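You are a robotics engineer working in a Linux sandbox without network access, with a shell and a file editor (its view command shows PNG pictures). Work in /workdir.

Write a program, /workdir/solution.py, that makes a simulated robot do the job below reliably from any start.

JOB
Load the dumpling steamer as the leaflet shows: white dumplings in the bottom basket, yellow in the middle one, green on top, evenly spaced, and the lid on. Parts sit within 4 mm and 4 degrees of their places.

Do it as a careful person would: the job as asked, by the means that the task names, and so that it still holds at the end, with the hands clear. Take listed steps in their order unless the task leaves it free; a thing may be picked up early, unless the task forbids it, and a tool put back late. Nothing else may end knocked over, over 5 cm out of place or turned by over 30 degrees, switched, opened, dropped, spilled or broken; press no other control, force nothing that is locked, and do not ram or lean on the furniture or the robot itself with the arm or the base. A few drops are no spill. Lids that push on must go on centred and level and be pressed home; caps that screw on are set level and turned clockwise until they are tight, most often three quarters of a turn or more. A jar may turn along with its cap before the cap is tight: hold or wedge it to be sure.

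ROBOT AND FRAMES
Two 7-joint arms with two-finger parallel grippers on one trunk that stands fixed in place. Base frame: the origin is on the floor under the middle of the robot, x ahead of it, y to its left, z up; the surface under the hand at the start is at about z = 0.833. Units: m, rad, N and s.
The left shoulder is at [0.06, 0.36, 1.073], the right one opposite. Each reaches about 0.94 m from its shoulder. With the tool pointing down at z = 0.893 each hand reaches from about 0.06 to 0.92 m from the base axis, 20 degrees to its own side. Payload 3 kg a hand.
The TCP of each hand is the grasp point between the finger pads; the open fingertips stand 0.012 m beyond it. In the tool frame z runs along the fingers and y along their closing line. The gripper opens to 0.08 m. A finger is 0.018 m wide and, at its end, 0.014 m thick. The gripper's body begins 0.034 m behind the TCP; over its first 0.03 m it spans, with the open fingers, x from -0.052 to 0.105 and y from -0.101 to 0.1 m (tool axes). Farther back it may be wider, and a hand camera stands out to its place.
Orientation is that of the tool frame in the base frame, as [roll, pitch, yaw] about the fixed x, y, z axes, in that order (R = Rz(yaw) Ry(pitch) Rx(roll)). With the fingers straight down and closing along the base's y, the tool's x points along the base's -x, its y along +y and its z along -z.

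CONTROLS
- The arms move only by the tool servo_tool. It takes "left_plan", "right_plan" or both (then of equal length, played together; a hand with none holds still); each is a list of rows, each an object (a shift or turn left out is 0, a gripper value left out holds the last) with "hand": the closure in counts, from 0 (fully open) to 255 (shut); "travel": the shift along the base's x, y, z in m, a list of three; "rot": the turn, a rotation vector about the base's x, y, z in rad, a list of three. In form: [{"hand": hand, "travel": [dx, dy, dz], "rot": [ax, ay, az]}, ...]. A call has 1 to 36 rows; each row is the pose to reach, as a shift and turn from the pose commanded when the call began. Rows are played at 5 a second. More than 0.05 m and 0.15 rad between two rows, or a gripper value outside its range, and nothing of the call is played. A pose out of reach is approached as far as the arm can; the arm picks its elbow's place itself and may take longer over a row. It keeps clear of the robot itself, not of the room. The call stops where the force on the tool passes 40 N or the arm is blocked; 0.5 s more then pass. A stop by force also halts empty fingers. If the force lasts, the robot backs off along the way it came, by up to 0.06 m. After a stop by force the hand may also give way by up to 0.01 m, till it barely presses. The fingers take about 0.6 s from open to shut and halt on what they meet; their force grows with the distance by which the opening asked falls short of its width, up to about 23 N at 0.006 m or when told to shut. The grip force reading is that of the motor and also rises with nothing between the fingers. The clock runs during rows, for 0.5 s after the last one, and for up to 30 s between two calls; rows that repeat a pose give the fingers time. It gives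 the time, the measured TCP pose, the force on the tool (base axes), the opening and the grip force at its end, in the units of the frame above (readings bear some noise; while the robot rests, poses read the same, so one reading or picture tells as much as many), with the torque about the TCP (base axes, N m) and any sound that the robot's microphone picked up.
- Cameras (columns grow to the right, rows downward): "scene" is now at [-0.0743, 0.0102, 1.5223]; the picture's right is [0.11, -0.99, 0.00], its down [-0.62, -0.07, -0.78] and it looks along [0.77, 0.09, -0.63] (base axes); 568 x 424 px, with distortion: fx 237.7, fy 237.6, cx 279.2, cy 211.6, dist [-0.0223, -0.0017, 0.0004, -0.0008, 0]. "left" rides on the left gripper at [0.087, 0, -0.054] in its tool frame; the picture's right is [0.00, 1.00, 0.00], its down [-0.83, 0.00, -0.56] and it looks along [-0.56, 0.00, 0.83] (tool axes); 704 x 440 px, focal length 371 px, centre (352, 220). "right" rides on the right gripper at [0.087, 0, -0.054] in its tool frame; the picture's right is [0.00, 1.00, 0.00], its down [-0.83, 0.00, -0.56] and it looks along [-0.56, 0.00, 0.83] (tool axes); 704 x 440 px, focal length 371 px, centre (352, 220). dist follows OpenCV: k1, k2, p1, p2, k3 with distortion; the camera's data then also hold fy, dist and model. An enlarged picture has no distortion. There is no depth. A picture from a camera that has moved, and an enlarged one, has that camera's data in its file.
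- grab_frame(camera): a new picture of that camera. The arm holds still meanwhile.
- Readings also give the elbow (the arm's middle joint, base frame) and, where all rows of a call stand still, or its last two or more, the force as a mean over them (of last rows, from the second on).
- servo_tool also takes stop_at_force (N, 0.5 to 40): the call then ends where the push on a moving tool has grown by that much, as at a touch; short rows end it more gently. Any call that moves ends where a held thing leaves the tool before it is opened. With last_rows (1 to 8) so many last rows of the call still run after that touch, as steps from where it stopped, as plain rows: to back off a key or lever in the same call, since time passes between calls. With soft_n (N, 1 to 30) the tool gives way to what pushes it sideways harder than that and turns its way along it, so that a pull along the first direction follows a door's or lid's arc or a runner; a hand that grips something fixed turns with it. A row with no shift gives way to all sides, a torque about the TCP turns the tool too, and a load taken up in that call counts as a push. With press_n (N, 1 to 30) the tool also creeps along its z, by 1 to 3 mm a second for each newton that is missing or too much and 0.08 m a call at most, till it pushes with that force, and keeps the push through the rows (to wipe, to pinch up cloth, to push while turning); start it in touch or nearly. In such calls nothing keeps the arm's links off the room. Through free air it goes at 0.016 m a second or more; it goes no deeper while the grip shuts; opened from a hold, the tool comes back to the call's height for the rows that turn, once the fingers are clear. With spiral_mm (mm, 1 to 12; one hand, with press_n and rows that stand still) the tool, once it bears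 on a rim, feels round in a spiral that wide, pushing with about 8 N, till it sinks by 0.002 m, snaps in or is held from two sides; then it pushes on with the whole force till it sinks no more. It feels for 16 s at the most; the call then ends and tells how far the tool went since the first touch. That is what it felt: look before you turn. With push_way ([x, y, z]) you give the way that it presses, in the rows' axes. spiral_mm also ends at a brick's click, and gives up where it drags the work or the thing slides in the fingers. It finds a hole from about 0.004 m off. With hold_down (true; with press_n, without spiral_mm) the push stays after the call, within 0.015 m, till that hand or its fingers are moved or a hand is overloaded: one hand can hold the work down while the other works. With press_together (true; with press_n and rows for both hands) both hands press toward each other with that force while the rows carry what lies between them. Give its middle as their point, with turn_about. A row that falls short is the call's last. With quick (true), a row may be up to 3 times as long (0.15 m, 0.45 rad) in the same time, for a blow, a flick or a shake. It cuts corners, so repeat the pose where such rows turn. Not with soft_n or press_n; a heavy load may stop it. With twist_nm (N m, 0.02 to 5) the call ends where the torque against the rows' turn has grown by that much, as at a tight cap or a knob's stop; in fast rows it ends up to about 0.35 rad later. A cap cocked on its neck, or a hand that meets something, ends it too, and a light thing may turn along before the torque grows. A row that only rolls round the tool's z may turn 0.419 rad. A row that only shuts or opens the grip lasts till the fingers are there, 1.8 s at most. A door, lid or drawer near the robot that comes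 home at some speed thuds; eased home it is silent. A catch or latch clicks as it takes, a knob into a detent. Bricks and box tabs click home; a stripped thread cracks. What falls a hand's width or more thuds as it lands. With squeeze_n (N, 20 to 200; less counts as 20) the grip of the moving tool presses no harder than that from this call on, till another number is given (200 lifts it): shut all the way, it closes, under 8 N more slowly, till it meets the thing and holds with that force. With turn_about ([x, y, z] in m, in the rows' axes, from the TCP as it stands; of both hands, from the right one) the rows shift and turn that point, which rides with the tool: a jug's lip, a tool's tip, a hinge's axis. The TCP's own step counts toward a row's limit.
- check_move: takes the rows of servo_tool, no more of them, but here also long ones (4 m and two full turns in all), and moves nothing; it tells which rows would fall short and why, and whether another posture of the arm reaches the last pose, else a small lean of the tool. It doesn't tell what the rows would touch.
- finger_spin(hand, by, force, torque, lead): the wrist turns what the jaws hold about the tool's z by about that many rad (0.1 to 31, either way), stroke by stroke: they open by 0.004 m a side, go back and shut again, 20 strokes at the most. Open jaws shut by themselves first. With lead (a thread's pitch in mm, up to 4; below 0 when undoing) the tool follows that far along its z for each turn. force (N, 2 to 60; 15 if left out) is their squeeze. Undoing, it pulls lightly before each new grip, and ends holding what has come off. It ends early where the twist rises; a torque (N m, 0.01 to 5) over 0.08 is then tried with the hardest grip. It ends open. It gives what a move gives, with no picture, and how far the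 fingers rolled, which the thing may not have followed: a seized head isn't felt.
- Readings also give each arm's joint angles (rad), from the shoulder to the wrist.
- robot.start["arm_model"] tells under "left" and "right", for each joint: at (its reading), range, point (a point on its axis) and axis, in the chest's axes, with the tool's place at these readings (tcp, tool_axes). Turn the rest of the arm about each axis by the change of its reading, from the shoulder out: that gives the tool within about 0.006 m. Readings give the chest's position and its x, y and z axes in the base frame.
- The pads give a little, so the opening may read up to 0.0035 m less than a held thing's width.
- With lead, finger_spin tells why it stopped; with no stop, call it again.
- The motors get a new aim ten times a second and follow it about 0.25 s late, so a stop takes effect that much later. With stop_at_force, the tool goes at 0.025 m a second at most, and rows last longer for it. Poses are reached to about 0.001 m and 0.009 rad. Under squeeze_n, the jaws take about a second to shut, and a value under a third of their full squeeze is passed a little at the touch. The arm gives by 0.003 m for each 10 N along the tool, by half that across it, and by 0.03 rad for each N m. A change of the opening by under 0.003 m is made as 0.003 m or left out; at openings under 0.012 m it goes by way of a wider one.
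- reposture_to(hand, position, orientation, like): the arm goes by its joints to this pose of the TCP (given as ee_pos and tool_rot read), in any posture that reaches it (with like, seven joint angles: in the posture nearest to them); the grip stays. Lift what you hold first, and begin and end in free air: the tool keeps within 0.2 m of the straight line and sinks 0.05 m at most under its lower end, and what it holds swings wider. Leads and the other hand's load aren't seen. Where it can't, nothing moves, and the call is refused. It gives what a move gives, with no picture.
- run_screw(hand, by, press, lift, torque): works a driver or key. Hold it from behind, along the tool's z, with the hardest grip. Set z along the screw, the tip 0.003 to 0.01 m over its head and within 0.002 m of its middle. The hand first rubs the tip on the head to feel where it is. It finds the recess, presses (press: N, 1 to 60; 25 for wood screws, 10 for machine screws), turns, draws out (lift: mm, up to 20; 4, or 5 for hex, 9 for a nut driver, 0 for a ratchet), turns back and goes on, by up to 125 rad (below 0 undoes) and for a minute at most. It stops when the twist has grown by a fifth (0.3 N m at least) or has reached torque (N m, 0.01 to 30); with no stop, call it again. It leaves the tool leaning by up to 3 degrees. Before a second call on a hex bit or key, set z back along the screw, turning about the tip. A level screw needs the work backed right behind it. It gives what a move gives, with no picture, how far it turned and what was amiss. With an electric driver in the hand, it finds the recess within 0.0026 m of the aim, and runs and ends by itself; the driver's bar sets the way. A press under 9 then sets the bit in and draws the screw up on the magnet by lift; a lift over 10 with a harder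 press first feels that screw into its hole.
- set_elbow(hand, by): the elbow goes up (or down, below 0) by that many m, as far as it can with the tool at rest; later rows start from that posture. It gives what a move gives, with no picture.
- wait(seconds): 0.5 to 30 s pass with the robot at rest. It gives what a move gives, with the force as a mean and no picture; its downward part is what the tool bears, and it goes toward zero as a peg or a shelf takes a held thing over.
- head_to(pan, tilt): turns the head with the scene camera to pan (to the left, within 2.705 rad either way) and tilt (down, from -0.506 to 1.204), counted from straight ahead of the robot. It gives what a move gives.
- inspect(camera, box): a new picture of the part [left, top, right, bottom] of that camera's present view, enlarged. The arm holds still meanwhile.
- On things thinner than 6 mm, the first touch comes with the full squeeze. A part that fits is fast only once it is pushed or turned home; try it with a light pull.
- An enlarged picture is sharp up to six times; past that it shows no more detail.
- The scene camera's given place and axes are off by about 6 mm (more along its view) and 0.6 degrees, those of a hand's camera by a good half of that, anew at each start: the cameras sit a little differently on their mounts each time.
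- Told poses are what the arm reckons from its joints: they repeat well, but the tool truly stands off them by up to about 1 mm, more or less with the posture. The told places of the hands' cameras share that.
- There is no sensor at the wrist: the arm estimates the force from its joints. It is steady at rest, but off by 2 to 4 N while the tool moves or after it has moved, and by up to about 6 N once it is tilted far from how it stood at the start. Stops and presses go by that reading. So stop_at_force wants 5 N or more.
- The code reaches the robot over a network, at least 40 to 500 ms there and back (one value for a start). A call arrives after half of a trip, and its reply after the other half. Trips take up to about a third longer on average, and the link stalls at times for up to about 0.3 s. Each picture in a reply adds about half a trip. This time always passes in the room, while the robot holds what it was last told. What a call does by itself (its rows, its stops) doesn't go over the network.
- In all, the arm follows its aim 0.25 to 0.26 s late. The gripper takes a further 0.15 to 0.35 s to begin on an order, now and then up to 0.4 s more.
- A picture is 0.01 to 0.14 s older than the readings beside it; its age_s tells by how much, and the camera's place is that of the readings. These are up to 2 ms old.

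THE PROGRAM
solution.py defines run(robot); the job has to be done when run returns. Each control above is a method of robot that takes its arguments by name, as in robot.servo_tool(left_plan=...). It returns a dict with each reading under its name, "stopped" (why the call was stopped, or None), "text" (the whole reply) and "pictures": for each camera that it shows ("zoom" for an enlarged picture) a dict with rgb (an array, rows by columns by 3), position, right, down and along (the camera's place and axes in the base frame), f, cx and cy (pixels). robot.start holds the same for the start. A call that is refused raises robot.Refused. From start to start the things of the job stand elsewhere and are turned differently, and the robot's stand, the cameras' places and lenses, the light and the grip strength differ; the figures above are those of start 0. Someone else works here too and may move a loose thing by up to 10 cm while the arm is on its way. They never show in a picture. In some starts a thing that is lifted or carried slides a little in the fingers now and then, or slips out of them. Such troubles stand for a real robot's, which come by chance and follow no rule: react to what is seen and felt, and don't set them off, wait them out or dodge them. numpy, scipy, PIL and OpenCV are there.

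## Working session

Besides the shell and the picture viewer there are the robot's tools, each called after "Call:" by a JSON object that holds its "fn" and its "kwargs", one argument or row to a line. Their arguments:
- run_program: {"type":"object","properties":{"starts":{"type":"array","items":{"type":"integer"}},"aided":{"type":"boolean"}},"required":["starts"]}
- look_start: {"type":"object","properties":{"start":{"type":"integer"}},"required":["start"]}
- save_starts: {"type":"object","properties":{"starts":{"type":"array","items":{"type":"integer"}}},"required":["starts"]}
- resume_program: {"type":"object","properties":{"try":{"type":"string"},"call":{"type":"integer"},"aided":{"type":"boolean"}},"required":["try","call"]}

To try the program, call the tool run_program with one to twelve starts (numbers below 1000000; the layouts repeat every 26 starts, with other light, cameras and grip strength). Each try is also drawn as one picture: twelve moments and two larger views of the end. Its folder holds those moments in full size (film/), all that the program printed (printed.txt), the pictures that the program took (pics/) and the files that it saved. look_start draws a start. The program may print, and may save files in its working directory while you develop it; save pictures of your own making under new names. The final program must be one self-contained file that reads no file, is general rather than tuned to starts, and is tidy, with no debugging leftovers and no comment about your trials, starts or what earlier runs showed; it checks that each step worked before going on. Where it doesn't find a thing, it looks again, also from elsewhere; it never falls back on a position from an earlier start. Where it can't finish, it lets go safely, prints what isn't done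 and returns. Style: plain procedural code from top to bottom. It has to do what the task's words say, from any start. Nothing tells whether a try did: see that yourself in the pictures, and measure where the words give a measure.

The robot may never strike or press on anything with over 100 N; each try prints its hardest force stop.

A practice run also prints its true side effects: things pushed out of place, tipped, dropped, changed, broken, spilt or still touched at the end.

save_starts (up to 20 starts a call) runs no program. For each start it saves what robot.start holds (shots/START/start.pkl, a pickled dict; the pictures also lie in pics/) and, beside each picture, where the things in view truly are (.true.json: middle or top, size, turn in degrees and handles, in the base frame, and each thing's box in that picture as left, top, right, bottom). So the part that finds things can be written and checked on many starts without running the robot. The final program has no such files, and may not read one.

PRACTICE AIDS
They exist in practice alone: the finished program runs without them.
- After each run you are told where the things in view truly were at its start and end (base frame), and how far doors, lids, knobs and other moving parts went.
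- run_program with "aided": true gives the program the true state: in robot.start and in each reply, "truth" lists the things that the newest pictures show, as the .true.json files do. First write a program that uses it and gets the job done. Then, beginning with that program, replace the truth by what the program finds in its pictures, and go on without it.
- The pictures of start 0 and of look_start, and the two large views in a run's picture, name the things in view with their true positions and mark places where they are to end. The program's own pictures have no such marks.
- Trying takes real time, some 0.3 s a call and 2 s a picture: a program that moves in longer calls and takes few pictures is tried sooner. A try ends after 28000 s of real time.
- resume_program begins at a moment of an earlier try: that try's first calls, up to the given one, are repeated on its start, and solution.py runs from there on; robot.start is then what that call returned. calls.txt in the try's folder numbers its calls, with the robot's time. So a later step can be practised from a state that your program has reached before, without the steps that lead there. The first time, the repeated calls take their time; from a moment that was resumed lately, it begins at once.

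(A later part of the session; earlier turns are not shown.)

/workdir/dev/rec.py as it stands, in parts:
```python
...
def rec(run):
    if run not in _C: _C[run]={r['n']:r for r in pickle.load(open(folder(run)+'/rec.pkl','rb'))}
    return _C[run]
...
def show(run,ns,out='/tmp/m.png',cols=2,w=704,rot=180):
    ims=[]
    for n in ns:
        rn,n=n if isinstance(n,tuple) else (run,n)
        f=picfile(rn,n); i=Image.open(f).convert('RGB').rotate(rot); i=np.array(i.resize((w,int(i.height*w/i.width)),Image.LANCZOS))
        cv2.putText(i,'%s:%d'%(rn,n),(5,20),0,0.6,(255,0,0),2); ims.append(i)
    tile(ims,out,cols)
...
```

Call:
{"fn": "run_program", "kwargs": {
  "starts": [141,106,154,129,133,108,159,132,39,26],
  "aided": true
}}

```text
start 141: the program ran to its end; ended at 724 s after 402 calls; force stops 0; side effects: none; picture: runs/036_start141/film.png
truly, at the start (base frame, m): bamboo basket middle [0.665, 0.13, 0.861], turned -90.0 degrees; white dumpling middle [0.615, -0.193, 0.855], turned -94.0 degrees; white dumpling middle [0.676, -0.263, 0.855], turned -54.0 degrees; white dumpling middle [0.759, -0.377, 0.851], turned 70.0 degrees; bamboo basket middle [0.84, 0.13, 0.861], turned -55.0 degrees; yellow dumpling middle [0.61, -0.258, 0.855], turned -94.0 degrees; yellow dumpling middle [0.671, -0.329, 0.855], turned -54.0 degrees; yellow dumpling middle [0.746, -0.202, 0.855], turned -14.0 degrees; bamboo basket middle [0.789, 0.282, 0.861], turned -15.0 degrees; green dumpling middle [0.605, -0.324, 0.855], turned -94.0 degrees; green dumpling middle [0.681, -0.197, 0.855], turned -54.0 degrees; green dumpling middle [0.742, -0.268, 0.855], turned -14.0 degrees; bamboo lid middle [0.899, -0.266, 0.854], turned 123.0 degrees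; dumpling board middle [0.676, -0.263, 0.837], turned -94.0 degrees
truly, at the end (base frame, m): bamboo basket middle [0.759, -0.036, 0.924], turned 0.0 degrees; white dumpling middle [0.788, -0.051, 0.921], turned -139.0 degrees; bamboo basket middle [0.76, -0.036, 0.973], turned 1.0 degrees; yellow dumpling middle [0.759, -0.002, 0.97], turned -13.0 degrees; yellow dumpling middle [0.73, -0.052, 0.97], turned -29.0 degrees; yellow dumpling middle [0.789, -0.053, 0.97], turned -74.0 degrees; bamboo basket middle [0.759, -0.036, 1.022], turned 0.0 degrees; green dumpling middle [0.788, -0.052, 1.019], turned -94.0 degrees; green dumpling middle [0.73, -0.053, 1.019], turned 6.0 degrees; bamboo lid middle [0.759, -0.035, 1.064], turned -180.0 degrees
truly, parts that move: middle fridge door turns from 0 (shut) to 105 (open) degrees: 0 at the start, 0 to 0 on the way, 0 at the end
The steamer is loaded.
calls 402 time 724.0 cpu 46

start 106: the program ran to its end; ended at 831 s after 400 calls; force stops 0; side effects: none; picture: runs/036_start106/film.png
truly, at the start (base frame, m): bamboo basket middle [0.665, 0.18, 0.861], turned -90.0 degrees; white dumpling middle [0.614, -0.12, 0.855], turned -91.0 degrees; white dumpling middle [0.679, -0.187, 0.855], turned -51.0 degrees; white dumpling middle [0.743, -0.255, 0.855], turned -11.0 degrees; bamboo basket middle [0.84, 0.18, 0.861], turned -55.0 degrees; yellow dumpling middle [0.613, -0.186, 0.855], turned -91.0 degrees; yellow dumpling middle [0.677, -0.253, 0.855], turned -51.0 degrees; yellow dumpling middle [0.746, -0.123, 0.855], turned -11.0 degrees; bamboo basket middle [0.752, 0.333, 0.861], turned -20.0 degrees; green dumpling middle [0.611, -0.252, 0.855], turned -91.0 degrees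; green dumpling middle [0.68, -0.121, 0.855], turned -51.0 degrees; green dumpling middle [0.745, -0.189, 0.855], turned -11.0 degrees; bamboo lid middle [0.937, -0.3, 0.854], turned 52.0 degrees; steamer pot middle [0.76, 0.015, 0.868], turned 0.0 degrees; dumpling board middle [0.679, -0.187, 0.837], turned -91.0 degrees
truly, at the end (base frame, m): bamboo basket middle [0.76, 0.014, 0.924], turned 0.0 degrees; white dumpling middle [0.789, -0.001, 0.921], turned -36.0 degrees; bamboo basket middle [0.76, 0.015, 0.973], turned -1.0 degrees; yellow dumpling middle [0.76, 0.049, 0.97], turned 149.0 degrees; yellow dumpling middle [0.789, -0.002, 0.97], turned -76.0 degrees; bamboo basket middle [0.76, 0.015, 1.022], turned 1.0 degrees; green dumpling middle [0.789, -0.002, 1.019], turned -67.0 degrees; green dumpling middle [0.761, 0.05, 1.019], turned 13.0 degrees; green dumpling middle [0.731, -0.002, 1.019], turned 4.0 degrees; bamboo lid middle [0.76, 0.015, 1.064], turned 90.0 degrees
The steamer is loaded.
calls 400 time 830.9 cpu 47

start 154: the program ran to its end; ended at 746 s after 398 calls; force stops 0; side effects: none; picture: runs/036_start154/film.png
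truly, at the start (base frame, m): bamboo basket middle [0.665, 0.13, 0.861], turned -90.0 degrees; white dumpling middle [0.593, -0.178, 0.851], turned -36.0 degrees; white dumpling middle [0.69, -0.276, 0.855], turned -56.0 degrees; white dumpling middle [0.825, -0.351, 0.847], turned -168.0 degrees; bamboo basket middle [0.84, 0.13, 0.861], turned -55.0 degrees; yellow dumpling middle [0.625, -0.27, 0.855], turned -96.0 degrees; yellow dumpling middle [0.683, -0.342, 0.855], turned -56.0 degrees; yellow dumpling middle [0.763, -0.218, 0.855], turned -16.0 degrees; bamboo basket middle [0.75, 0.287, 0.861], turned -20.0 degrees; green dumpling middle [0.618, -0.335, 0.855], turned -96.0 degrees; green dumpling middle [0.697, -0.211, 0.855], turned -56.0 degrees; green dumpling middle [0.756, -0.283, 0.855], turned -16.0 degrees; bamboo lid middle [0.94, -0.323, 0.854], turned 0.0 degrees; dumpling board middle [0.69, -0.276, 0.837], turned -96.0 degrees
truly, at the end (base frame, m): bamboo basket middle [0.759, -0.035, 0.924], turned 1.0 degrees; white dumpling middle [0.789, -0.052, 0.921], turned -91.0 degrees; bamboo basket middle [0.76, -0.035, 0.973], turned 0.0 degrees; yellow dumpling middle [0.789, -0.052, 0.97], turned -136.0 degrees; yellow dumpling middle [0.76, -0.002, 0.97], turned 34.0 degrees; yellow dumpling middle [0.731, -0.051, 0.97], turned 9.0 degrees; bamboo basket middle [0.76, -0.034, 1.022], turned -1.0 degrees; green dumpling middle [0.731, -0.052, 1.019], turned -66.0 degrees; green dumpling middle [0.761, 0.0, 1.019], turned 14.0 degrees; green dumpling middle [0.789, -0.052, 1.019], turned -46.0 degrees; bamboo lid middle [0.759, -0.035, 1.064], turned -1.0 degrees
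truly, parts that move: middle fridge door turns from 0 (shut) to 105 (open) degrees: 0 at the start, 0 to 0 on the way, 0 at the end
The steamer is loaded.
calls 398 time 745.6 cpu 46

start 129: the program ran to its end; ended at 727 s after 405 calls; force stops 0; side effects: none; picture: runs/036_start129/film.png
truly, at the start (base frame, m): bamboo basket middle [0.665, 0.18, 0.861], turned -90.0 degrees; white dumpling middle [0.642, -0.166, 0.855], turned -88.0 degrees; white dumpling middle [0.71, -0.23, 0.855], turned -48.0 degrees; white dumpling middle [0.778, -0.294, 0.855], turned -8.0 degrees; bamboo basket middle [0.84, 0.18, 0.861], turned -55.0 degrees; yellow dumpling middle [0.644, -0.232, 0.855], turned -88.0 degrees; yellow dumpling middle [0.712, -0.296, 0.855], turned -48.0 degrees; yellow dumpling middle [0.774, -0.162, 0.855], turned -8.0 degrees; bamboo basket middle [0.752, 0.333, 0.861], turned -20.0 degrees; green dumpling middle [0.648, -0.288, 0.855], turned 27.0 degrees; green dumpling middle [0.708, -0.164, 0.855], turned -48.0 degrees; green dumpling middle [0.776, -0.228, 0.855], turned -8.0 degrees; bamboo lid middle [0.919, -0.286, 0.854], turned 168.0 degrees; steamer pot middle [0.76, 0.015, 0.868], turned 0.0 degrees; dumpling board middle [0.71, -0.23, 0.837], turned -88.0 degrees
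truly, at the end (base frame, m): bamboo basket middle [0.759, 0.014, 0.924], turned -1.0 degrees; white dumpling middle [0.789, -0.002, 0.921], turned -83.0 degrees; bamboo basket middle [0.76, 0.015, 0.973], turned 0.0 degrees; yellow dumpling middle [0.79, -0.001, 0.97], turned -68.0 degrees; yellow dumpling middle [0.761, 0.049, 0.97], turned 46.0 degrees; bamboo basket middle [0.76, 0.016, 1.022], turned 0.0 degrees; green dumpling middle [0.73, -0.002, 1.019], turned 52.0 degrees; green dumpling middle [0.788, 0.0, 1.019], turned -53.0 degrees; green dumpling middle [0.761, 0.05, 1.019], turned 62.0 degrees; bamboo lid middle [0.761, 0.015, 1.064], turned 180.0 degrees
truly, parts that move: middle fridge door turns from 0 (shut) to 105 (open) degrees: 0 at the start, 0 to 0 on the way, 0 at the end
The steamer is loaded.
calls 405 time 727.3 cpu 48

start 133: the program ran to its end; ended at 797 s after 429 calls; force stops 0; side effects: none; picture: runs/036_start133/film.png
truly, at the start (base frame, m): bamboo basket middle [0.665, 0.33, 0.861], turned -90.0 degrees; white dumpling middle [0.628, 0.012, 0.855], turned -96.0 degrees; white dumpling middle [0.686, -0.061, 0.855], turned -56.0 degrees; white dumpling middle [0.78, -0.191, 0.847], turned 165.0 degrees; bamboo basket middle [0.84, 0.33, 0.861], turned -55.0 degrees; yellow dumpling middle [0.621, -0.054, 0.855], turned -96.0 degrees; yellow dumpling middle [0.679, -0.127, 0.855], turned -56.0 degrees; yellow dumpling middle [0.759, -0.003, 0.855], turned -16.0 degrees; bamboo basket middle [0.758, 0.484, 0.861], turned -21.0 degrees; green dumpling middle [0.613, -0.119, 0.855], turned -96.0 degrees; green dumpling middle [0.694, 0.005, 0.855], turned -56.0 degrees; green dumpling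 middle [0.752, -0.068, 0.855], turned -16.0 degrees; bamboo lid middle [0.949, -0.156, 0.854], turned -62.0 degrees; dumpling board middle [0.686, -0.061, 0.837], turned -96.0 degrees; steamer pot middle [0.76, 0.165, 0.868], turned 0.0 degrees
truly, at the end (base frame, m): bamboo basket middle [0.759, 0.164, 0.924], turned -1.0 degrees; bamboo basket middle [0.76, 0.164, 0.973], turned 0.0 degrees; yellow dumpling middle [0.731, 0.147, 0.97], turned -166.0 degrees; yellow dumpling middle [0.789, 0.149, 0.97], turned -2.0 degrees; bamboo basket middle [0.759, 0.165, 1.022], turned -1.0 degrees; green dumpling middle [0.76, 0.199, 1.019], turned -147.0 degrees; green dumpling middle [0.729, 0.147, 1.019], turned 28.0 degrees; green dumpling middle [0.788, 0.147, 1.019], turned -17.0 degrees; bamboo lid middle [0.758, 0.164, 1.064], turned 0.0 degrees
truly, parts that move: middle fridge door turns from 0 (shut) to 105 (open) degrees: 0 at the start, 0 to 0 on the way, 0 at the end
The steamer is loaded.
calls 429 time 796.7 cpu 55

start 108: the program ran to its end; ended at 857 s after 431 calls; force stops 0; side effects: none; picture: runs/036_start108/film.png
truly, at the start (base frame, m): bamboo basket middle [0.665, 0.33, 0.861], turned -90.0 degrees; white dumpling middle [0.596, 0.034, 0.852], turned 170.0 degrees; white dumpling middle [0.701, -0.048, 0.855], turned -50.0 degrees; white dumpling middle [0.767, -0.114, 0.855], turned -10.0 degrees; bamboo basket middle [0.862, 0.335, 0.861], turned -69.0 degrees; yellow dumpling middle [0.624, -0.045, 0.855], turned 22.0 degrees; yellow dumpling middle [0.701, -0.114, 0.855], turned -50.0 degrees; yellow dumpling middle [0.766, 0.018, 0.855], turned -10.0 degrees; bamboo basket middle [0.781,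 0.483, 0.861], turned -16.0 degrees; green dumpling middle [0.635, -0.115, 0.855], turned -90.0 degrees; green dumpling middle [0.7, 0.018, 0.855], turned -50.0 degrees; green dumpling middle [0.767, -0.048, 0.855], turned -10.0 degrees; bamboo lid middle [0.884, -0.061, 0.854], turned -89.0 degrees; steamer pot middle [0.76, 0.165, 0.868], turned 0.0 degrees; dumpling board middle [0.701, -0.048, 0.837], turned -90.0 degrees
truly, at the end (base frame, m): bamboo basket middle [0.759, 0.165, 0.924], turned 1.0 degrees; bamboo basket middle [0.76, 0.165, 0.973], turned 1.0 degrees; yellow dumpling middle [0.791, 0.147, 0.97], turned -44.0 degrees; yellow dumpling middle [0.73, 0.148, 0.97], turned 146.0 degrees; bamboo basket middle [0.759, 0.165, 1.022], turned 0.0 degrees; green dumpling middle [0.758, 0.2, 1.019], turned -140.0 degrees; green dumpling middle [0.73, 0.148, 1.019], turned 46.0 degrees; green dumpling middle [0.789, 0.148, 1.019], turned -10.0 degrees; bamboo lid middle [0.759, 0.167, 1.064], turned -89.0 degrees
truly, parts that move: middle fridge door turns from 0 (shut) to 105 (open) degrees: 0 at the start, 0 to 0 on the way, 0 at the end
The steamer is loaded.
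calls 431 time 856.8 cpu 54

start 159: the program ran to its end; ended at 945 s after 467 calls; force stops 0; side effects: none; picture: runs/036_start159/film.png
truly, at the start (base frame, m): bamboo basket middle [0.665, 0.33, 0.861], turned -90.0 degrees; white dumpling middle [0.628, 0.012, 0.855], turned -96.0 degrees; white dumpling middle [0.686, -0.061, 0.855], turned -56.0 degrees; white dumpling middle [0.78, -0.191, 0.847], turned 165.0 degrees; bamboo basket middle [0.84, 0.33, 0.861], turned -55.0 degrees; yellow dumpling middle [0.621, -0.054, 0.855], turned -96.0 degrees; yellow dumpling middle [0.679, -0.127, 0.855], turned -56.0 degrees; yellow dumpling middle [0.759, -0.003, 0.855], turned -16.0 degrees; bamboo basket middle [0.758, 0.484, 0.861], turned -21.0 degrees; green dumpling middle [0.613, -0.119, 0.855], turned -96.0 degrees; green dumpling middle [0.694, 0.005, 0.855], turned -56.0 degrees; green dumpling middle [0.752, -0.068, 0.855], turned -16.0 degrees; bamboo lid middle [0.949, -0.156, 0.854], turned -62.0 degrees; dumpling board middle [0.686, -0.061, 0.837], turned -96.0 degrees; steamer pot middle [0.76, 0.165, 0.868], turned 0.0 degrees
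truly, at the end (base frame, m): bamboo basket middle [0.759, 0.165, 0.924], turned 0.0 degrees; bamboo basket middle [0.76, 0.164, 0.973], turned 0.0 degrees; yellow dumpling middle [0.73, 0.147, 0.97], turned -33.0 degrees; yellow dumpling middle [0.79, 0.147, 0.97], turned -46.0 degrees; bamboo basket middle [0.76, 0.165, 1.022], turned 0.0 degrees; green dumpling middle [0.73, 0.147, 1.019], turned -26.0 degrees; green dumpling middle [0.76, 0.199, 1.019], turned -91.0 degrees; green dumpling middle [0.79, 0.148, 1.019], turned -17.0 degrees; bamboo lid middle [0.76, 0.166, 1.064], turned -90.0 degrees
truly, parts that move: middle fridge door turns from 0 (shut) to 105 (open) degrees: 0 at the start, 0 to 0 on the way, 0 at the end
The steamer is loaded.
calls 467 time 944.9 cpu 63

start 132: the program ran to its end; ended at 779 s after 414 calls; force stops 0; side effects: none; picture: runs/036_start132/film.png
truly, at the start (base frame, m): bamboo basket middle [0.665, 0.18, 0.861], turned -90.0 degrees; white dumpling middle [0.614, -0.12, 0.855], turned -91.0 degrees; white dumpling middle [0.679, -0.187, 0.855], turned -51.0 degrees; white dumpling middle [0.743, -0.255, 0.855], turned -11.0 degrees; bamboo basket middle [0.84, 0.18, 0.861], turned -55.0 degrees; yellow dumpling middle [0.613, -0.186, 0.855], turned -91.0 degrees; yellow dumpling middle [0.677, -0.253, 0.855], turned -51.0 degrees; yellow dumpling middle [0.746, -0.123, 0.855], turned -11.0 degrees; bamboo basket middle [0.752, 0.333, 0.861], turned -20.0 degrees; green dumpling middle [0.611, -0.252, 0.855], turned -91.0 degrees; green dumpling middle [0.68, -0.121, 0.855], turned -51.0 degrees; green dumpling middle [0.745, -0.189, 0.855], turned -11.0 degrees; bamboo lid middle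 [0.937, -0.3, 0.854], turned 52.0 degrees; steamer pot middle [0.76, 0.015, 0.868], turned 0.0 degrees; dumpling board middle [0.679, -0.187, 0.837], turned -91.0 degrees
truly, at the end (base frame, m): bamboo basket middle [0.76, 0.015, 0.924], turned 0.0 degrees; bamboo basket middle [0.759, 0.014, 0.973], turned 0.0 degrees; yellow dumpling middle [0.759, 0.049, 0.97], turned 149.0 degrees; yellow dumpling middle [0.788, -0.002, 0.97], turned -76.0 degrees; bamboo basket middle [0.761, 0.015, 1.022], turned 0.0 degrees; green dumpling middle [0.79, -0.001, 1.019], turned -66.0 degrees; green dumpling middle [0.76, 0.049, 1.019], turned 14.0 degrees; green dumpling middle [0.731, -0.001, 1.019], turned 3.0 degrees; bamboo lid middle [0.759, 0.014, 1.064], turned 90.0 degrees
The steamer is loaded.
calls 414 time 779.0 cpu 51

start 39: the program ran to its end; ended at 909 s after 436 calls; force stops 0; side effects: none; picture: runs/036_start39/film.png
truly, at the start (base frame, m): bamboo basket middle [0.665, 0.18, 0.861], turned -90.0 degrees; white dumpling middle [0.693, -0.162, 0.855], turned -117.0 degrees; white dumpling middle [0.722, -0.251, 0.855], turned -77.0 degrees; white dumpling middle [0.751, -0.34, 0.855], turned -37.0 degrees; bamboo basket middle [0.84, 0.18, 0.861], turned -55.0 degrees; yellow dumpling middle [0.66, -0.209, 0.855], turned 37.0 degrees; yellow dumpling middle [0.692, -0.31, 0.855], turned -77.0 degrees; yellow dumpling middle [0.81, -0.211, 0.855], turned -31.0 degrees; bamboo basket middle [0.744, 0.336, 0.861], turned -21.0 degrees; green dumpling middle [0.633, -0.28, 0.855], turned -117.0 degrees; green dumpling middle [0.752, -0.192, 0.855], turned -77.0 degrees; green dumpling middle [0.781, -0.281, 0.855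], turned -37.0 degrees; bamboo lid middle [0.946, -0.252, 0.854], turned -176.0 degrees; steamer pot middle [0.76, 0.015, 0.868], turned 0.0 degrees; dumpling board middle [0.722, -0.251, 0.837], turned -117.0 degrees
truly, at the end (base frame, m): bamboo basket middle [0.759, 0.015, 0.924], turned 1.0 degrees; white dumpling middle [0.788, -0.003, 0.921], turned -77.0 degrees; bamboo basket middle [0.76, 0.014, 0.973], turned 0.0 degrees; yellow dumpling middle [0.789, -0.003, 0.97], turned 56.0 degrees; yellow dumpling middle [0.73, -0.003, 0.97], turned -52.0 degrees; yellow dumpling middle [0.76, 0.048, 0.97], turned 49.0 degrees; bamboo basket middle [0.76, 0.014, 1.022], turned 0.0 degrees; green dumpling middle [0.76, 0.048, 1.019], turned -12.0 degrees; green dumpling middle [0.789, -0.002, 1.019], turned -61.0 degrees; bamboo lid middle [0.76, 0.014, 1.064], turned -180.0 degrees
truly, parts that move: middle fridge door turns from 0 (shut) to 105 (open) degrees: 0 at the start, 0 to 0 on the way, 0 at the end
The steamer is loaded.
calls 436 time 908.6 cpu 55

start 26: the program ran to its end; ended at 784 s after 426 calls; force stops 0; side effects: none; picture: runs/036_start26/film.png
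truly, at the start (base frame, m): bamboo basket middle [0.665, 0.23, 0.861], turned -90.0 degrees; white dumpling middle [0.625, 0.012, 0.847], turned 100.0 degrees; white dumpling middle [0.666, -0.121, 0.855], turned -50.0 degrees; white dumpling middle [0.732, -0.187, 0.855], turned -10.0 degrees; bamboo basket middle [0.84, 0.23, 0.861], turned -55.0 degrees; yellow dumpling middle [0.6, -0.121, 0.855], turned -90.0 degrees; yellow dumpling middle [0.666, -0.187, 0.855], turned -50.0 degrees; yellow dumpling middle [0.732, -0.055, 0.855], turned -10.0 degrees; bamboo basket middle [0.742, 0.385, 0.861], turned -22.0 degrees; green dumpling middle [0.6, -0.187, 0.855], turned -90.0 degrees; green dumpling middle [0.666, -0.055, 0.855], turned -50.0 degrees; green dumpling middle [0.732, -0.121, 0.855], turned -10.0 degrees; bamboo lid middle [0.912, -0.175, 0.854], turned 155.0 degrees; steamer pot middle [0.76, 0.065, 0.868], turned 0.0 degrees; dumpling board middle [0.666, -0.121, 0.837], turned -90.0 degrees; steamer leaflet middle [1.08, 0.159, 0.966], turned -84.0 degrees
truly, at the end (base frame, m): bamboo basket middle [0.76, 0.065, 0.924], turned 0.0 degrees; white dumpling middle [0.789, 0.048, 0.921], turned -40.0 degrees; bamboo basket middle [0.76, 0.065, 0.973], turned 0.0 degrees; yellow dumpling middle [0.76, 0.099, 0.97], turned -140.0 degrees; yellow dumpling middle [0.789, 0.048, 0.97], turned -35.0 degrees; bamboo basket middle [0.76, 0.066, 1.022], turned 0.0 degrees; green dumpling middle [0.761, 0.099, 1.019], turned -95.0 degrees; green dumpling middle [0.731, 0.049, 1.019], turned 60.0 degrees; green dumpling middle [0.789, 0.049, 1.019], turned -15.0 degrees; bamboo lid middle [0.76, 0.065, 1.064], turned 179.0 degrees
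truly, parts that move: middle fridge door turns from 0 (shut) to 105 (open) degrees: 0 at the start, 0 to 0 on the way, 0 at the end
The steamer is loaded.
calls 426 time 784.3 cpu 53
```

```bash
cd /workdir; export OMP_NUM_THREADS=1 OPENBLAS_NUM_THREADS=1; ls runs | tail -14; cat dev/score.py; python dev/score.py 036; for r in runs/036_*; do echo $r $(grep -c "> carry_dumpling" $r/log.txt) $(grep -c "> carry_part" $r/log.txt) put_back $(grep -c "> put_back" $r/log.txt) lie $(grep -c "< find_lie" $r/log.txt) cd_false $(grep -c "< carry_dumpling False" $r/log.txt) lc_none $(grep -c "< look_closely None" $r/log.txt) surveys $(grep -c "> survey" $r/log.txt) moveF $(grep -c "< move False" $r/log.txt); done
```

```text
032_start46
032_start47
032_start49
032_start51
036_start106
036_start108
036_start129
036_start132
036_start133
036_start141
036_start154
036_start159
036_start26
036_start39
import sys,glob,re,pickle,numpy as np
def score(d):
    L=open(d+'/log.txt').read().split('\n')
    try: R=pickle.load(open(d+'/rec.pkl','rb'))
    except Exception: R=[]
    last={}
    for r in R:
        for t in r['out'].get('truth') or []:
            last[t.get('id',t['name'])]=t
    out=d.split('/')[-1].ljust(16)
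    Ts=[eval(l.split('TRUTH')[1]) for l in L if 'TRUTH' in l]
    pot=[t for t in last.values() if 'pot' in t['name']]
    if pot and Ts:
        p=np.array(pot[0]['centre'][:2]); rings={}; dum={}
        for T in Ts:
            for n,c,yaw,tilt in T:
                c=np.array(c)
                if 'bamboo' in n: rings[int(round((c[2]-0.924)/0.048))]=(c,yaw,tilt)
                elif 'pot' not in n:
                    k=int(round((c[2]-0.921)/0.049)); a=int(np.round((np.degrees(np.arctan2(*(c[:2]-p)[::-1]))-90)/120))%3
                    dum[k,a]=(c,tilt,n)
        out+='rings '+' '.join('%.1f/%d'%(1e3*np.linalg.norm(c[:2]-p),abs((yaw+45)%90-45)) for k,(c,yaw,tilt) in sorted(rings.items()))+' | dump '
        for (k,a),(c,tilt,n) in sorted(dum.items()):
            o=0.034*np.array([np.cos(np.radians(90+120*a)),np.sin(np.radians(90+120*a))]); e=1e3*np.linalg.norm(c[:2]-p-o)
            if k in rings:
                y=np.radians((rings[k][1]+45)%90-45); ob=np.array([[np.cos(y),-np.sin(y)],[np.sin(y),np.cos(y)]])@o
                e=max(e,1e3*np.linalg.norm(c[:2]-rings[k][0][:2]-ob))
            out+='%s%.1f%s '%(n[0] if a==0 else '',e,'(t%d)'%tilt if tilt>3 else '')
    cnt=lambda s:sum(s in l for l in L)
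    out+='| parts %d dumps %d surveys %d short %d back %d false %d none %d tb %d'%(cnt('> carry_part'),cnt('> carry_dumpling'),cnt('> survey'),cnt('SHORT'),cnt('> put_back'),cnt('< move False'),sum(bool(re.search(r'< \w+ None',l)) and not re.search('park|carry_part|level_cam|put_back',l) for l in L),cnt('Traceback'))
    print(out)
for a in sys.argv[1:]:
    for d in sorted(glob.glob('/workdir/runs/%s*'%a),key=lambda d:int(d.split('start')[-1])): score(d)
036_start26     rings 0.0/0 0.0/0 1.0/0 0.0/1 | dump 34.0 w2.2 1.8 0.4 y0.0 0.6 0.4 g1.4 1.1 1.1 | parts 5 dumps 9 surveys 11 short 0 back 0 false 0 none 1 tb 0
036_start39     rings 1.0/1 1.0/0 1.0/0 1.0/0 | dump 34.0 w1.0 0.6 1.8 y1.0 1.1 1.1 g1.0 1.1 1.1 | parts 5 dumps 9 surveys 10 short 0 back 0 false 0 none 0 tb 0
036_start106    rings 1.0/0 0.0/1 0.0/1 0.0/0 | dump 34.0 w2.0 1.1 2.0 y0.6 0.6 0.5 g1.9 0.5 0.9 | parts 4 dumps 9 surveys 10 short 0 back 0 false 0 none 0 tb 0
036_start108    rings 1.0/1 0.0/1 1.0/0 2.2/1 | dump 34.0 w2.2 1.3 0.6 y1.4 1.0 2.0 g2.2 0.6 0.6 | parts 4 dumps 10 surveys 11 short 0 back 0 false 0 none 0 tb 0
036_start129    rings 1.4/1 0.0/0 1.0/0 1.0/0 | dump 34.0 w1.1 0.9 1.7 y1.0 1.1 1.1 g1.4 1.1 2.5 | parts 4 dumps 9 surveys 10 short 0 back 0 false 0 none 0 tb 0
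036_start132    rings 0.0/0 1.4/0 1.0/0 1.4/0 | dump 34.0 w1.4 1.1 0.4 y1.0 1.1 1.4 g1.0 1.1 1.1 | parts 4 dumps 10 surveys 11 short 0 back 0 false 0 none 1 tb 0
036_start133    rings 1.4/1 1.0/0 1.0/1 2.2/0 | dump 34.0 w1.1 1.8 1.5 y1.0 1.1 2.0 g0.4 1.8 1.8 | parts 4 dumps 10 surveys 11 short 0 back 0 false 0 none 0 tb 0
036_start141    rings 1.4/0 1.0/1 1.4/0 1.0/0 | dump 34.0 w1.0 1.6 2.0 y1.4 1.7 1.1 g1.0 1.1 1.4 | parts 4 dumps 9 surveys 10 short 0 back 0 false 0 none 0 tb 0
036_start154    rings 1.0/1 0.0/0 1.0/1 1.0/1 | dump 34.0 w1.9 1.1 0.6 y1.0 1.1 0.4 g1.4 1.7 0.5 | parts 4 dumps 9 surveys 10 short 0 back 0 false 0 none 0 tb 0
036_start159    rings 1.0/0 1.0/0 0.0/0 1.0/0 | dump 34.0 w1.0 1.4 1.6 y1.0 1.1 1.1 g0.0 1.1 0.6 | parts 5 dumps 10 surveys 12 short 0 back 0 false 0 none 1 tb 0
runs/036_start106 9 4 put_back 0 lie 0 cd_false 0 lc_none 0 surveys 10 moveF 0
runs/036_start108 10 4 put_back 0 lie 0 cd_false 0 lc_none 0 surveys 11 moveF 0
runs/036_start129 9 4 put_back 0 lie 0 cd_false 0 lc_none 0 surveys 10 moveF 0
runs/036_start132 10 4 put_back 0 lie 0 cd_false 1 lc_none 0 surveys 11 moveF 0
runs/036_start133 10 4 put_back 0 lie 0 cd_false 0 lc_none 0 surveys 11 moveF 0
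runs/036_start141 9 4 put_back 0 lie 0 cd_false 0 lc_none 0 surveys 10 moveF 0
runs/036_start154 9 4 put_back 0 lie 0 cd_false 0 lc_none 0 surveys 10 moveF 0
runs/036_start159 10 5 put_back 0 lie 1 cd_false 0 lc_none 1 surveys 12 moveF 0
runs/036_start26 9 5 put_back 0 lie 0 cd_false 0 lc_none 0 surveys 11 moveF 0
runs/036_start39 9 5 put_back 0 lie 0 cd_false 0 lc_none 0 surveys 10 moveF 0
```

```bash
cd /workdir; f() { grep -v "\. servo\|\. grab\|\. wait" runs/036_start$1/log.txt; }; echo 159; f 159 | grep -B8 -A8 "look_closely None" | cut -c1-260; echo; f 159 | grep -B6 -A8 "find_lie" | cut -c1-260; f 159 | grep -B8 "seated False" | cut -c1-260;  echo 132; f 132 | grep -B8 -A8 "carry_dumpling False" | cut -c1-260; echo 26; f 26 | grep -B6 -A8 "sight_ring None\|seated False" | cut -c1-260; echo 39;  f 39 | grep -B10 -A8 "sight_ring None\|seated False" | cut -c1-260
```

```text
159
135  262.1         = <basket [0.7595 0.1643 0.952 ] lean 0.7 sup 0.93 grain -0.3> [err [ 0.5 -0.7  0. ] yaw 0.0 tilt 0] 
135  262.1         = <white [0.7308 0.1468 0.9175] lean 0.0 sup 0.90> [err [-0.2 -1.2  1.5] yaw 8.0 tilt 0] off 0.4
135  262.1         = <white [0.7904 0.1469 0.9165] lean 0.0 sup 0.80> [err [ 0.4 -1.1  0.5] yaw -96.0 tilt 0] off 1.0
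135  262.1   < plan_dumpling PLAN right <white [ 0.7801 -0.1919  0.842 ] lean 0.0 sup 0.87> [err [ 0.1 -0.9  0. ] yaw 165.0 tilt 0] pick -10/0 put 35/0 depth 0.0060 merit -0.0000 target [0.6306 0.0142 0.85  ] final False cpu 0.7
135  262.1   > look_closely  right <white [ 0.7801 -0.1919  0.842 ] lean 0.0 sup 0.87> [err [ 0.1 -0.9  0. ] yaw 165.0 tilt 0] 0
135  262.1       > park  left
137  268.8       < park True cpu 0.0
148  289.3     < find_lie (0.1949, [ 0.7878 -0.1926  0.851 ], [0.9226 0.3822 0.0523]) cpu 3.1
148  289.3   < look_closely None cpu 4.4
148  289.3   > look_at_stack  left None 2
148  289.3       > park  right
150  300.1       < park True cpu 0.0
153  305.3   < look_at_stack True cpu 0.6
153  305.3         = <basket [0.7592 0.1642 0.952 ] lean 0.7 sup 0.93 grain -0.3> [err [ 0.2 -0.8  0. ] yaw 0.0 tilt 0] 
153  305.3         = <white [0.7306 0.1468 0.9166] lean 0.0 sup 0.93> [err [-0.4 -1.2  0.6] yaw 8.0 tilt 0] off 0.5
153  305.3         = <white [0.7903 0.1468 0.9168] lean 0.0 sup 0.83> [err [ 0.3 -1.2  0.8] yaw -96.0 tilt 0] off 1.2
153  305.3   > survey  white 1

135  262.1         = <white [0.7308 0.1468 0.9175] lean 0.0 sup 0.90> [err [-0.2 -1.2  1.5] yaw 8.0 tilt 0] off 0.4
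135  262.1         = <white [0.7904 0.1469 0.9165] lean 0.0 sup 0.80> [err [ 0.4 -1.1  0.5] yaw -96.0 tilt 0] off 1.0
135  262.1   < plan_dumpling PLAN right <white [ 0.7801 -0.1919  0.842 ] lean 0.0 sup 0.87> [err [ 0.1 -0.9  0. ] yaw 165.0 tilt 0] pick -10/0 put 35/0 depth 0.0060 merit -0.0000 target [0.6306 0.0142 0.85  ] final False cpu 0.7
135  262.1   > look_closely  right <white [ 0.7801 -0.1919  0.842 ] lean 0.0 sup 0.87> [err [ 0.1 -0.9  0. ] yaw 165.0 tilt 0] 0
135  262.1       > park  left
137  268.8       < park True cpu 0.0
148  289.3     < find_lie (0.1949, [ 0.7878 -0.1926  0.851 ], [0.9226 0.3822 0.0523]) cpu 3.1
148  289.3   < look_closely None cpu 4.4
148  289.3   > look_at_stack  left None 2
148  289.3       > park  right
150  300.1       < park True cpu 0.0
153  305.3   < look_at_stack True cpu 0.6
153  305.3         = <basket [0.7592 0.1642 0.952 ] lean 0.7 sup 0.93 grain -0.3> [err [ 0.2 -0.8  0. ] yaw 0.0 tilt 0] 
153  305.3         = <white [0.7306 0.1468 0.9166] lean 0.0 sup 0.93> [err [-0.4 -1.2  0.6] yaw 8.0 tilt 0] off 0.5
153  305.3         = <white [0.7903 0.1468 0.9168] lean 0.0 sup 0.83> [err [ 0.3 -1.2  0.8] yaw -96.0 tilt 0] off 1.2
 52  108.3     < holding True cpu 0.0
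 56  115.2     < held_part ([-0.0003  0.069  -0.0138], [-0.  0. -1.]) cpu 0.6
 58  120.0     < lower 0.0002 cpu 0.0
 58  120.0     < holding True cpu 0.0
 60  123.5   < carry_part None cpu 0.9
 60  123.5   > look_at_stack  left basket
 63  128.1   < look_at_stack True cpu 0.4
 63  128.1         = <basket [0.7585 0.1632 0.9522] lean 0.7 sup 0.97 grain 0.6> [err [-0.5 -0.8  0.2] yaw 0.0 tilt 0] 
 63  128.1   < seated False cpu 0.0
132
178  332.7   < survey True cpu 1.7
178  332.7         = yel(0.611,-0.187) gre(0.679,-0.122) yel(0.676,-0.255) yel(0.745,-0.124) gre(0.610,-0.253) gre(0.744,-0.190) lid(0.934,-0.299) bas(0.751,0.333) {'centre': array([ 0.6757, -0.1883,  0.841 ]), 'angle': np.float64(1.5446163880149817)}
178  332.7   < plan_dumpling PLAN right <yellow [ 0.6762 -0.2545  0.85  ] lean 0.0 sup 0.97> [err [-0.8 -1.5  0. ] yaw -51.0 tilt 0] pick 10/-4 put 30/-4 depth 0.0075 merit -0.0012 target [ 0.7291 -0.0018  0.965 ] final True cpu 0.8
178  332.7   > look_closely  right <yellow [ 0.6762 -0.2545  0.85  ] lean 0.0 sup 0.97> [err [-0.8 -1.5  0. ] yaw -51.0 tilt 0] 0
181  339.8   < look_closely <yellow [ 0.6765 -0.2539  0.8503] lean 0.0 sup 0.97> [err [-0.5 -0.9  0.3] yaw -51.0 tilt 0] cpu 0.4
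181  339.8   < plan_dumpling PLAN right <yellow [ 0.6765 -0.2539  0.8503] lean 0.0 sup 0.97> [err [-0.5 -0.9  0.3] yaw -51.0 tilt 0] pick 10/-4 put 30/-4 depth 0.0075 merit -0.0012 target [ 0.7291 -0.0018  0.965 ] final True cpu 0.2
181  339.8   > carry_dumpling  PLAN right <yellow [ 0.6765 -0.2539  0.8503] lean 0.0 sup 0.97> [err [-0.5 -0.9  0.3] yaw -51.0 tilt 0] pick 10/-4 put 30/-4 depth 0.0075 merit -0.0012 target [ 0.7291 -0.0018  0.965 ] final True
185  344.9     < sight_dumpling None cpu 0.1
185  344.9   < carry_dumpling False cpu 0.1
185  344.9   > look_at_stack  right None 0
188  352.8   < look_at_stack True cpu 0.2
188  352.8         = <basket [0.7581 0.0139 1.001 ] lean 0.7 sup 1.00 grain -0.2> [err [-0.9 -0.1  0. ] yaw 0.0 tilt 0] 
188  352.8   > survey  yellow 3
191  360.5   < survey True cpu 1.7
191  360.5         = yel(0.611,-0.187) gre(0.679,-0.122) yel(0.704,-0.244) yel(0.745,-0.123) gre(0.610,-0.253) gre(0.744,-0.190) lid(0.934,-0.299) bas(0.751,0.333) {'centre': array([ 0.6755, -0.1881,  0.841 ]), 'angle': np.float64(1.5446163880149817)}
191  360.5   < plan_dumpling PLAN right <yellow [ 0.7043 -0.2437  0.85  ] lean 0.0 sup 0.96> [err [-0.7 -0.7  0. ] yaw -51.0 tilt 0] pick 10/-4 put 30/-4 depth 0.0075 merit -0.0012 target [ 0.7292 -0.0027  0.965 ] final True cpu 0.8
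191  360.5   > look_closely  right <yellow [ 0.7043 -0.2437  0.85  ] lean 0.0 sup 0.96> [err [-0.7 -0.7  0. ] yaw -51.0 tilt 0] 1
26
 38   73.7   < plan_part PLAN left <basket [0.6646 0.23   0.8883] lean 0.0 sup 1.00 grain 89.8> [err [-0.4 -0.  -0.7] yaw -90.0 tilt 0] pick -105/0 put -15/0 cpu 0.0
 38   73.7   > look_at_stack  left basket
 41   79.6   < look_at_stack True cpu 0.4
 41   79.6         = <pot [0.7596 0.0651 0.903 ] lean 0.0 sup 0.94 grain -0.1> [err [-0.4  0.1  0. ] yaw 0.0 tilt 0] 
 41   79.6   > carry_part  PLAN left <basket [0.6646 0.23   0.8883] lean 0.0 sup 1.00 grain 89.8> [err [-0.4 -0.  -0.7] yaw -90.0 tilt 0] pick -105/0 put -15/0
 45   87.3     < sight_ring [ 0.0001 -0.0001 -0.    ] cpu 0.1
 48   92.1     < sight_ring None cpu 0.1
 48   92.1   < carry_part None cpu 0.3
 48   92.1   > look_at_stack  left basket
 51   97.2   < look_at_stack True cpu 0.3
 51   97.2         = <pot [0.7595 0.0655 0.903 ] lean 0.0 sup 0.94 grain -0.1> [err [-0.5  0.5  0. ] yaw 0.0 tilt 0] 
 51   97.2   > survey  basket 1
 54  104.3   < survey True cpu 1.5
 54  104.3         = yel(0.731,-0.055) gre(0.665,-0.055) whi(0.624,0.012) whi(1.188,0.188) gre(0.731,-0.121) bas(0.636,0.239) bas(0.743,0.385) bas(0.840,0.230) whi(0.666,-0.121) yel(0.600,-0.121) yel(0.667,-0.188) whi(0.733,-0.187) gre(0.601,-0.188) lid(0.909,
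 54  104.3   < plan_part PLAN left <basket [0.6356 0.239  0.8879] lean 0.0 sup 1.00 grain 90.3> [err [-0.4 -0.  -1.1] yaw -89.0 tilt 0] pick -105/0 put -15/0 cpu 0.1
39
401  841.0     < sight_ring [0.0001 0.0002 0.    ] cpu 0.1
403  846.1     < lower 0.0001 cpu 0.0
405  849.0     < holding True cpu 0.0
409  857.8     < held_part ([-0.0116 -0.      0.0182], [ 0.6947  0.     -0.7193]) cpu 0.4
411  862.2     < lower -0.0002 cpu 0.0
411  862.2     < holding True cpu 0.0
413  865.5   < carry_part None cpu 0.7
413  865.5   > look_at_stack  right lid
416  868.2   < look_at_stack True cpu 0.2
416  868.2         = <lid [0.7602 0.0136 1.0687] lean 0.1 sup 1.00 grain -2.3> [err [ 0.2 -0.4 -0.3] yaw 178.0 tilt 0] 
416  868.2   < seated False cpu 0.0
416  868.2   < plan_part PLAN right <lid [0.7602 0.0136 1.0687] lean 0.1 sup 1.00 grain -2.3> [err [ 0.2 -0.4 -0.3] yaw 178.0 tilt 0] pick 25/20 put 28/20 cpu 0.0
416  868.2   > carry_part  PLAN right <lid [0.7602 0.0136 1.0687] lean 0.1 sup 1.00 grain -2.3> [err [ 0.2 -0.4 -0.3] yaw 178.0 tilt 0] pick 25/20 put 28/20
420  876.4     < sight_ring [-0.0006 -0.0005 -0.    ] cpu 0.1
422  881.5     < lower 0.0002 cpu 0.0
424  884.4     < holding True cpu 0.0
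428  887.7     < held_part ([0.0038 0.     0.0177], [-0.342   0.     -0.9397]) cpu 0.6
430  892.5     < lower 0.0005 cpu 0.0
430  892.5     < holding True cpu 0.0
```

```bash
cd /workdir; export OMP_NUM_THREADS=1 OPENBLAS_NUM_THREADS=1; sed -n '/^135 /,/^185 /p' runs/036_start159/log.txt | cut -c1-230 | grep -v "\. servo" | tail -42; python - <<'E'
import sys
sys.path.insert(0,'/workdir/dev')
from rec import *
R=rec('036_159')
ns=[n for n,r in R.items() if r['pics'] and 136<n<170]
print(ns)
show('036_159',ns[:9],cols=3,w=500)
E
```

```text
146  284.6     . grab_frame {'camera': 'right'}
148  289.3     . grab_frame {'camera': 'right'}
148  289.3     < find_lie (0.1949, [ 0.7878 -0.1926  0.851 ], [0.9226 0.3822 0.0523]) cpu 3.1
148  289.3   < look_closely None cpu 4.4
148  289.3   > look_at_stack  left None 2
148  289.3       > park  right
150  300.1       < park True cpu 0.0
153  305.3     . grab_frame {'camera': 'left'}
153  305.3   < look_at_stack True cpu 0.6
153  305.3         = <basket [0.7592 0.1642 0.952 ] lean 0.7 sup 0.93 grain -0.3> [err [ 0.2 -0.8  0. ] yaw 0.0 tilt 0] 
153  305.3         = <white [0.7306 0.1468 0.9166] lean 0.0 sup 0.93> [err [-0.4 -1.2  0.6] yaw 8.0 tilt 0] off 0.5
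153  305.3         = <white [0.7903 0.1468 0.9168] lean 0.0 sup 0.83> [err [ 0.3 -1.2  0.8] yaw -96.0 tilt 0] off 1.2
153  305.3   > survey  white 1
153  305.3       > park  left
155  311.3       < park True cpu 0.0
157  315.9     . grab_frame {'camera': 'right'}
157  315.9   < survey True cpu 1.9
157  315.9         = yel(0.621,-0.054) yel(0.679,-0.127) gre(0.613,-0.120) gre(0.694,0.004) yel(0.760,-0.004) whi(0.693,-0.208) gre(0.752,-0.069) bas(0.842,0.330) lid(0.946,-0.156) bas(0.758,0.483) {'centre': array([ 0.6851, -0.06
157  315.9   < plan_dumpling PLAN right <white [ 0.6931 -0.2078  0.842 ] lean 0.0 sup 0.89> [err [ 0.1 -0.8  0. ] yaw 159.0 tilt 0] pick 15/0 put 35/0 depth 0.0060 merit -0.0000 target [0.6303 0.014  0.85  ] final False cpu 0.7
157  315.9   > look_closely  right <white [ 0.6931 -0.2078  0.842 ] lean 0.0 sup 0.89> [err [ 0.1 -0.8  0. ] yaw 159.0 tilt 0] 1
160  326.3     . grab_frame {'camera': 'right'}
160  326.3   < look_closely <white [ 0.6932 -0.2074  0.8407] lean 0.0 sup 0.87> [err [ 0.2 -0.4 -1.3] yaw 159.0 tilt 0] cpu 0.4
160  326.3   < plan_dumpling PLAN right <white [ 0.6932 -0.2074  0.8407] lean 0.0 sup 0.87> [err [ 0.2 -0.4 -1.3] yaw 159.0 tilt 0] pick 15/0 put 35/0 depth 0.0060 merit -0.0000 target [0.6303 0.014  0.85  ] final False cpu 0.7
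160  326.3   > carry_dumpling  PLAN right <white [ 0.6932 -0.2074  0.8407] lean 0.0 sup 0.87> [err [ 0.2 -0.4 -1.3] yaw 159.0 tilt 0] pick 15/0 put 35/0 depth 0.0060 merit -0.0000 target [0.6303 0.014  0.85  ] final False
164  334.6       . grab_frame {'camera': 'right'}
164  334.6     < sight_dumpling [0.0001 0.     0.0003] cpu 0.1
166  339.1     < lower 0.0007 cpu 0.0
168  342.1     < grip_gently True cpu 0.0
170  343.9       . grab_frame {'camera': 'right'}
170  343.9     < holding True cpu 0.1
174  349.8       . grab_frame {'camera': 'right'}
174  349.8     < holding True cpu 0.1
176  354.0     < lower -0.0004 cpu 0.0
178  357.3   < carry_dumpling True cpu 0.3
178  357.3   > look_at_stack  right None 2
181  364.4     . grab_frame {'camera': 'right'}
181  364.4   < look_at_stack True cpu 0.5
181  364.4         = <basket [0.7598 0.1644 0.952 ] lean 0.7 sup 0.93 grain -0.3> [err [ 0.8 -0.6  0. ] yaw 0.0 tilt 0] 
181  364.4         = <white [0.7307 0.147  0.9161] lean 0.0 sup 0.94> [err [-0.3 -1.   0.1] yaw 8.0 tilt 0] off 0.3
181  364.4         = <white [0.7905 0.1467 0.9153] lean 0.0 sup 0.84> [err [ 0.5 -1.3 -0.7] yaw -96.0 tilt 0] off 1.0
181  364.4   > survey  white 1
185  374.3     . grab_frame {'camera': 'right'}
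[140, 143, 146, 148, 153, 157, 160, 164]
```

View /tmp/m.png

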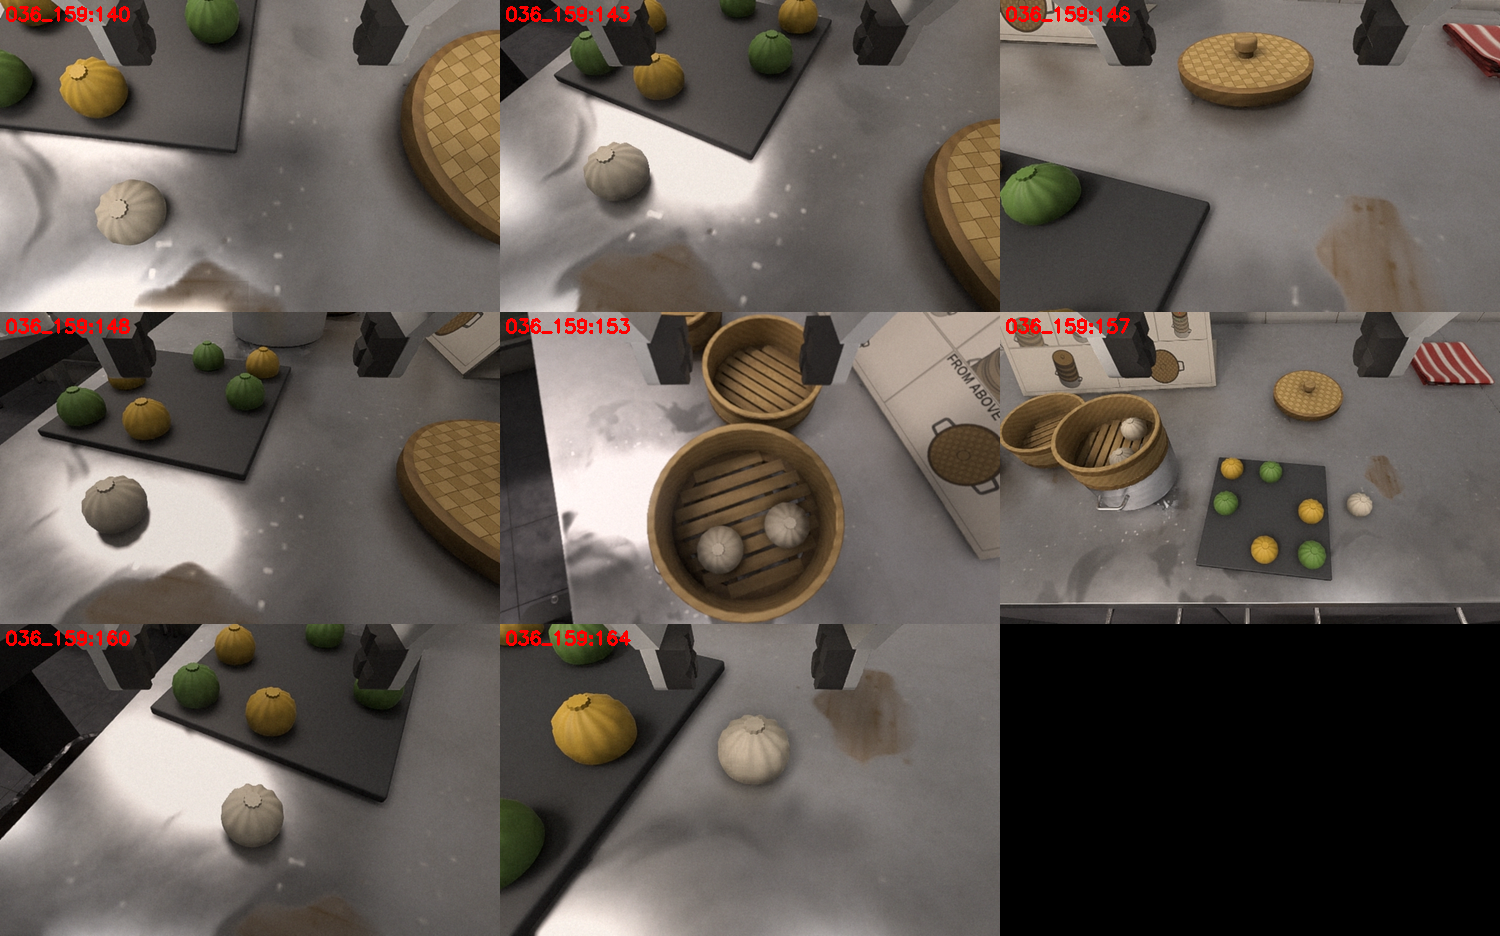

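```bash
cd /workdir; export OMP_NUM_THREADS=1 OPENBLAS_NUM_THREADS=1; cat dev/x3.py; cat dev/ed.py; python - <<'E'
import re,glob,collections
c=collections.Counter()
for f in glob.glob('/workdir/runs/03[26]*/log.txt'):
    for l in open(f):
        for k,x,y in re.findall(r'(whi|yel|gre|bas|lid|pot)\(([-\d.]+),([-\d.]+)\)',l):
            x,y=float(x),float(y)
            d=min(((x-.06)**2+(y-s)**2)**.5 for s in (.36,-.36))
            if d>0.9 or x<0.55 or abs(y)>0.55: c[f.split('/')[-2],k,round(x,2),round(y,2),round(d,2)]+=1
for k,v in sorted(c.items()): print(k,v)
E
```

```text
_X = {'drops': 0, 'calls': 0, 'armed': True}
_holding, _stack_part, _carry = holding, stack_part, carry_dumpling
def stack_part(job, kind):
    _X['calls'] += 1
    return _X['calls'] == 1 and _stack_part(job, kind)
def carry_dumpling(job, plan):
    r = _carry(job, plan)
    if r and plan['final']: _X['armed'] = True
    T = [t for t in job['robot'].grab_frame(camera=plan['hand'])['truth'] if 'white' in t['name']]
    _log('      WHITE', [(t['centre'], t['tilt']) for t in T])
    return r
def holding(job, hand):
    if job['load']['kind'] == 'white' and _X['armed'] and _X['drops'] < 3:
        _X['armed'] = False; _X['drops'] += 1
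        here, facing = pose(job, hand); pot = job['stack'][0]['centre']
        spot = np.array([0.70, pot[1] - 0.17 - 0.02 * _X['drops'], 0.965])
        travel(job, hand, spot, facing @ turn([0, 0.75, 0]))
        set_opening(job, hand, 0.046); set_opening(job, hand, 0.035); _log('DROPPED')
    return _holding(job, hand)
import re
class Src:
    def __init__(s): s.t=open('/workdir/dev/src.py').read()
    def fn(s,name,new):
        m=re.search(r'^def %s\(.*?(?=^def |^# -----|\Z)'%name,s.t,re.S|re.M); assert m,name
        s.t=s.t[:m.start()]+(new.strip('\n')+'\n\n\n' if new.strip() else '')+s.t[m.end():]
    def rep(s,a,b):
        assert s.t.count(a)==1,(s.t.count(a),a); s.t=s.t.replace(a,b)
    def save(s): open('/workdir/dev/src.py','w').write(s.t.rstrip('\n')+'\n')
('032_start32', 'lid', 0.97, -0.3, 0.92) 8
('032_start47', 'lid', 0.95, -0.14, 0.92) 8
('032_start49', 'whi', 1.18, 0.18, 1.14) 4
('032_start51', 'whi', 1.18, -0.12, 1.14) 5
('036_start133', 'lid', 0.94, -0.16, 0.91) 3
('036_start133', 'lid', 0.95, -0.16, 0.91) 8
('036_start154', 'whi', 1.18, 0.11, 1.15) 5
('036_start159', 'lid', 0.95, -0.16, 0.91) 8
('036_start159', 'lid', 0.95, -0.15, 0.91) 4
('036_start26', 'whi', 1.18, 0.19, 1.14) 5
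('036_start26', 'whi', 1.19, 0.19, 1.14) 3
```

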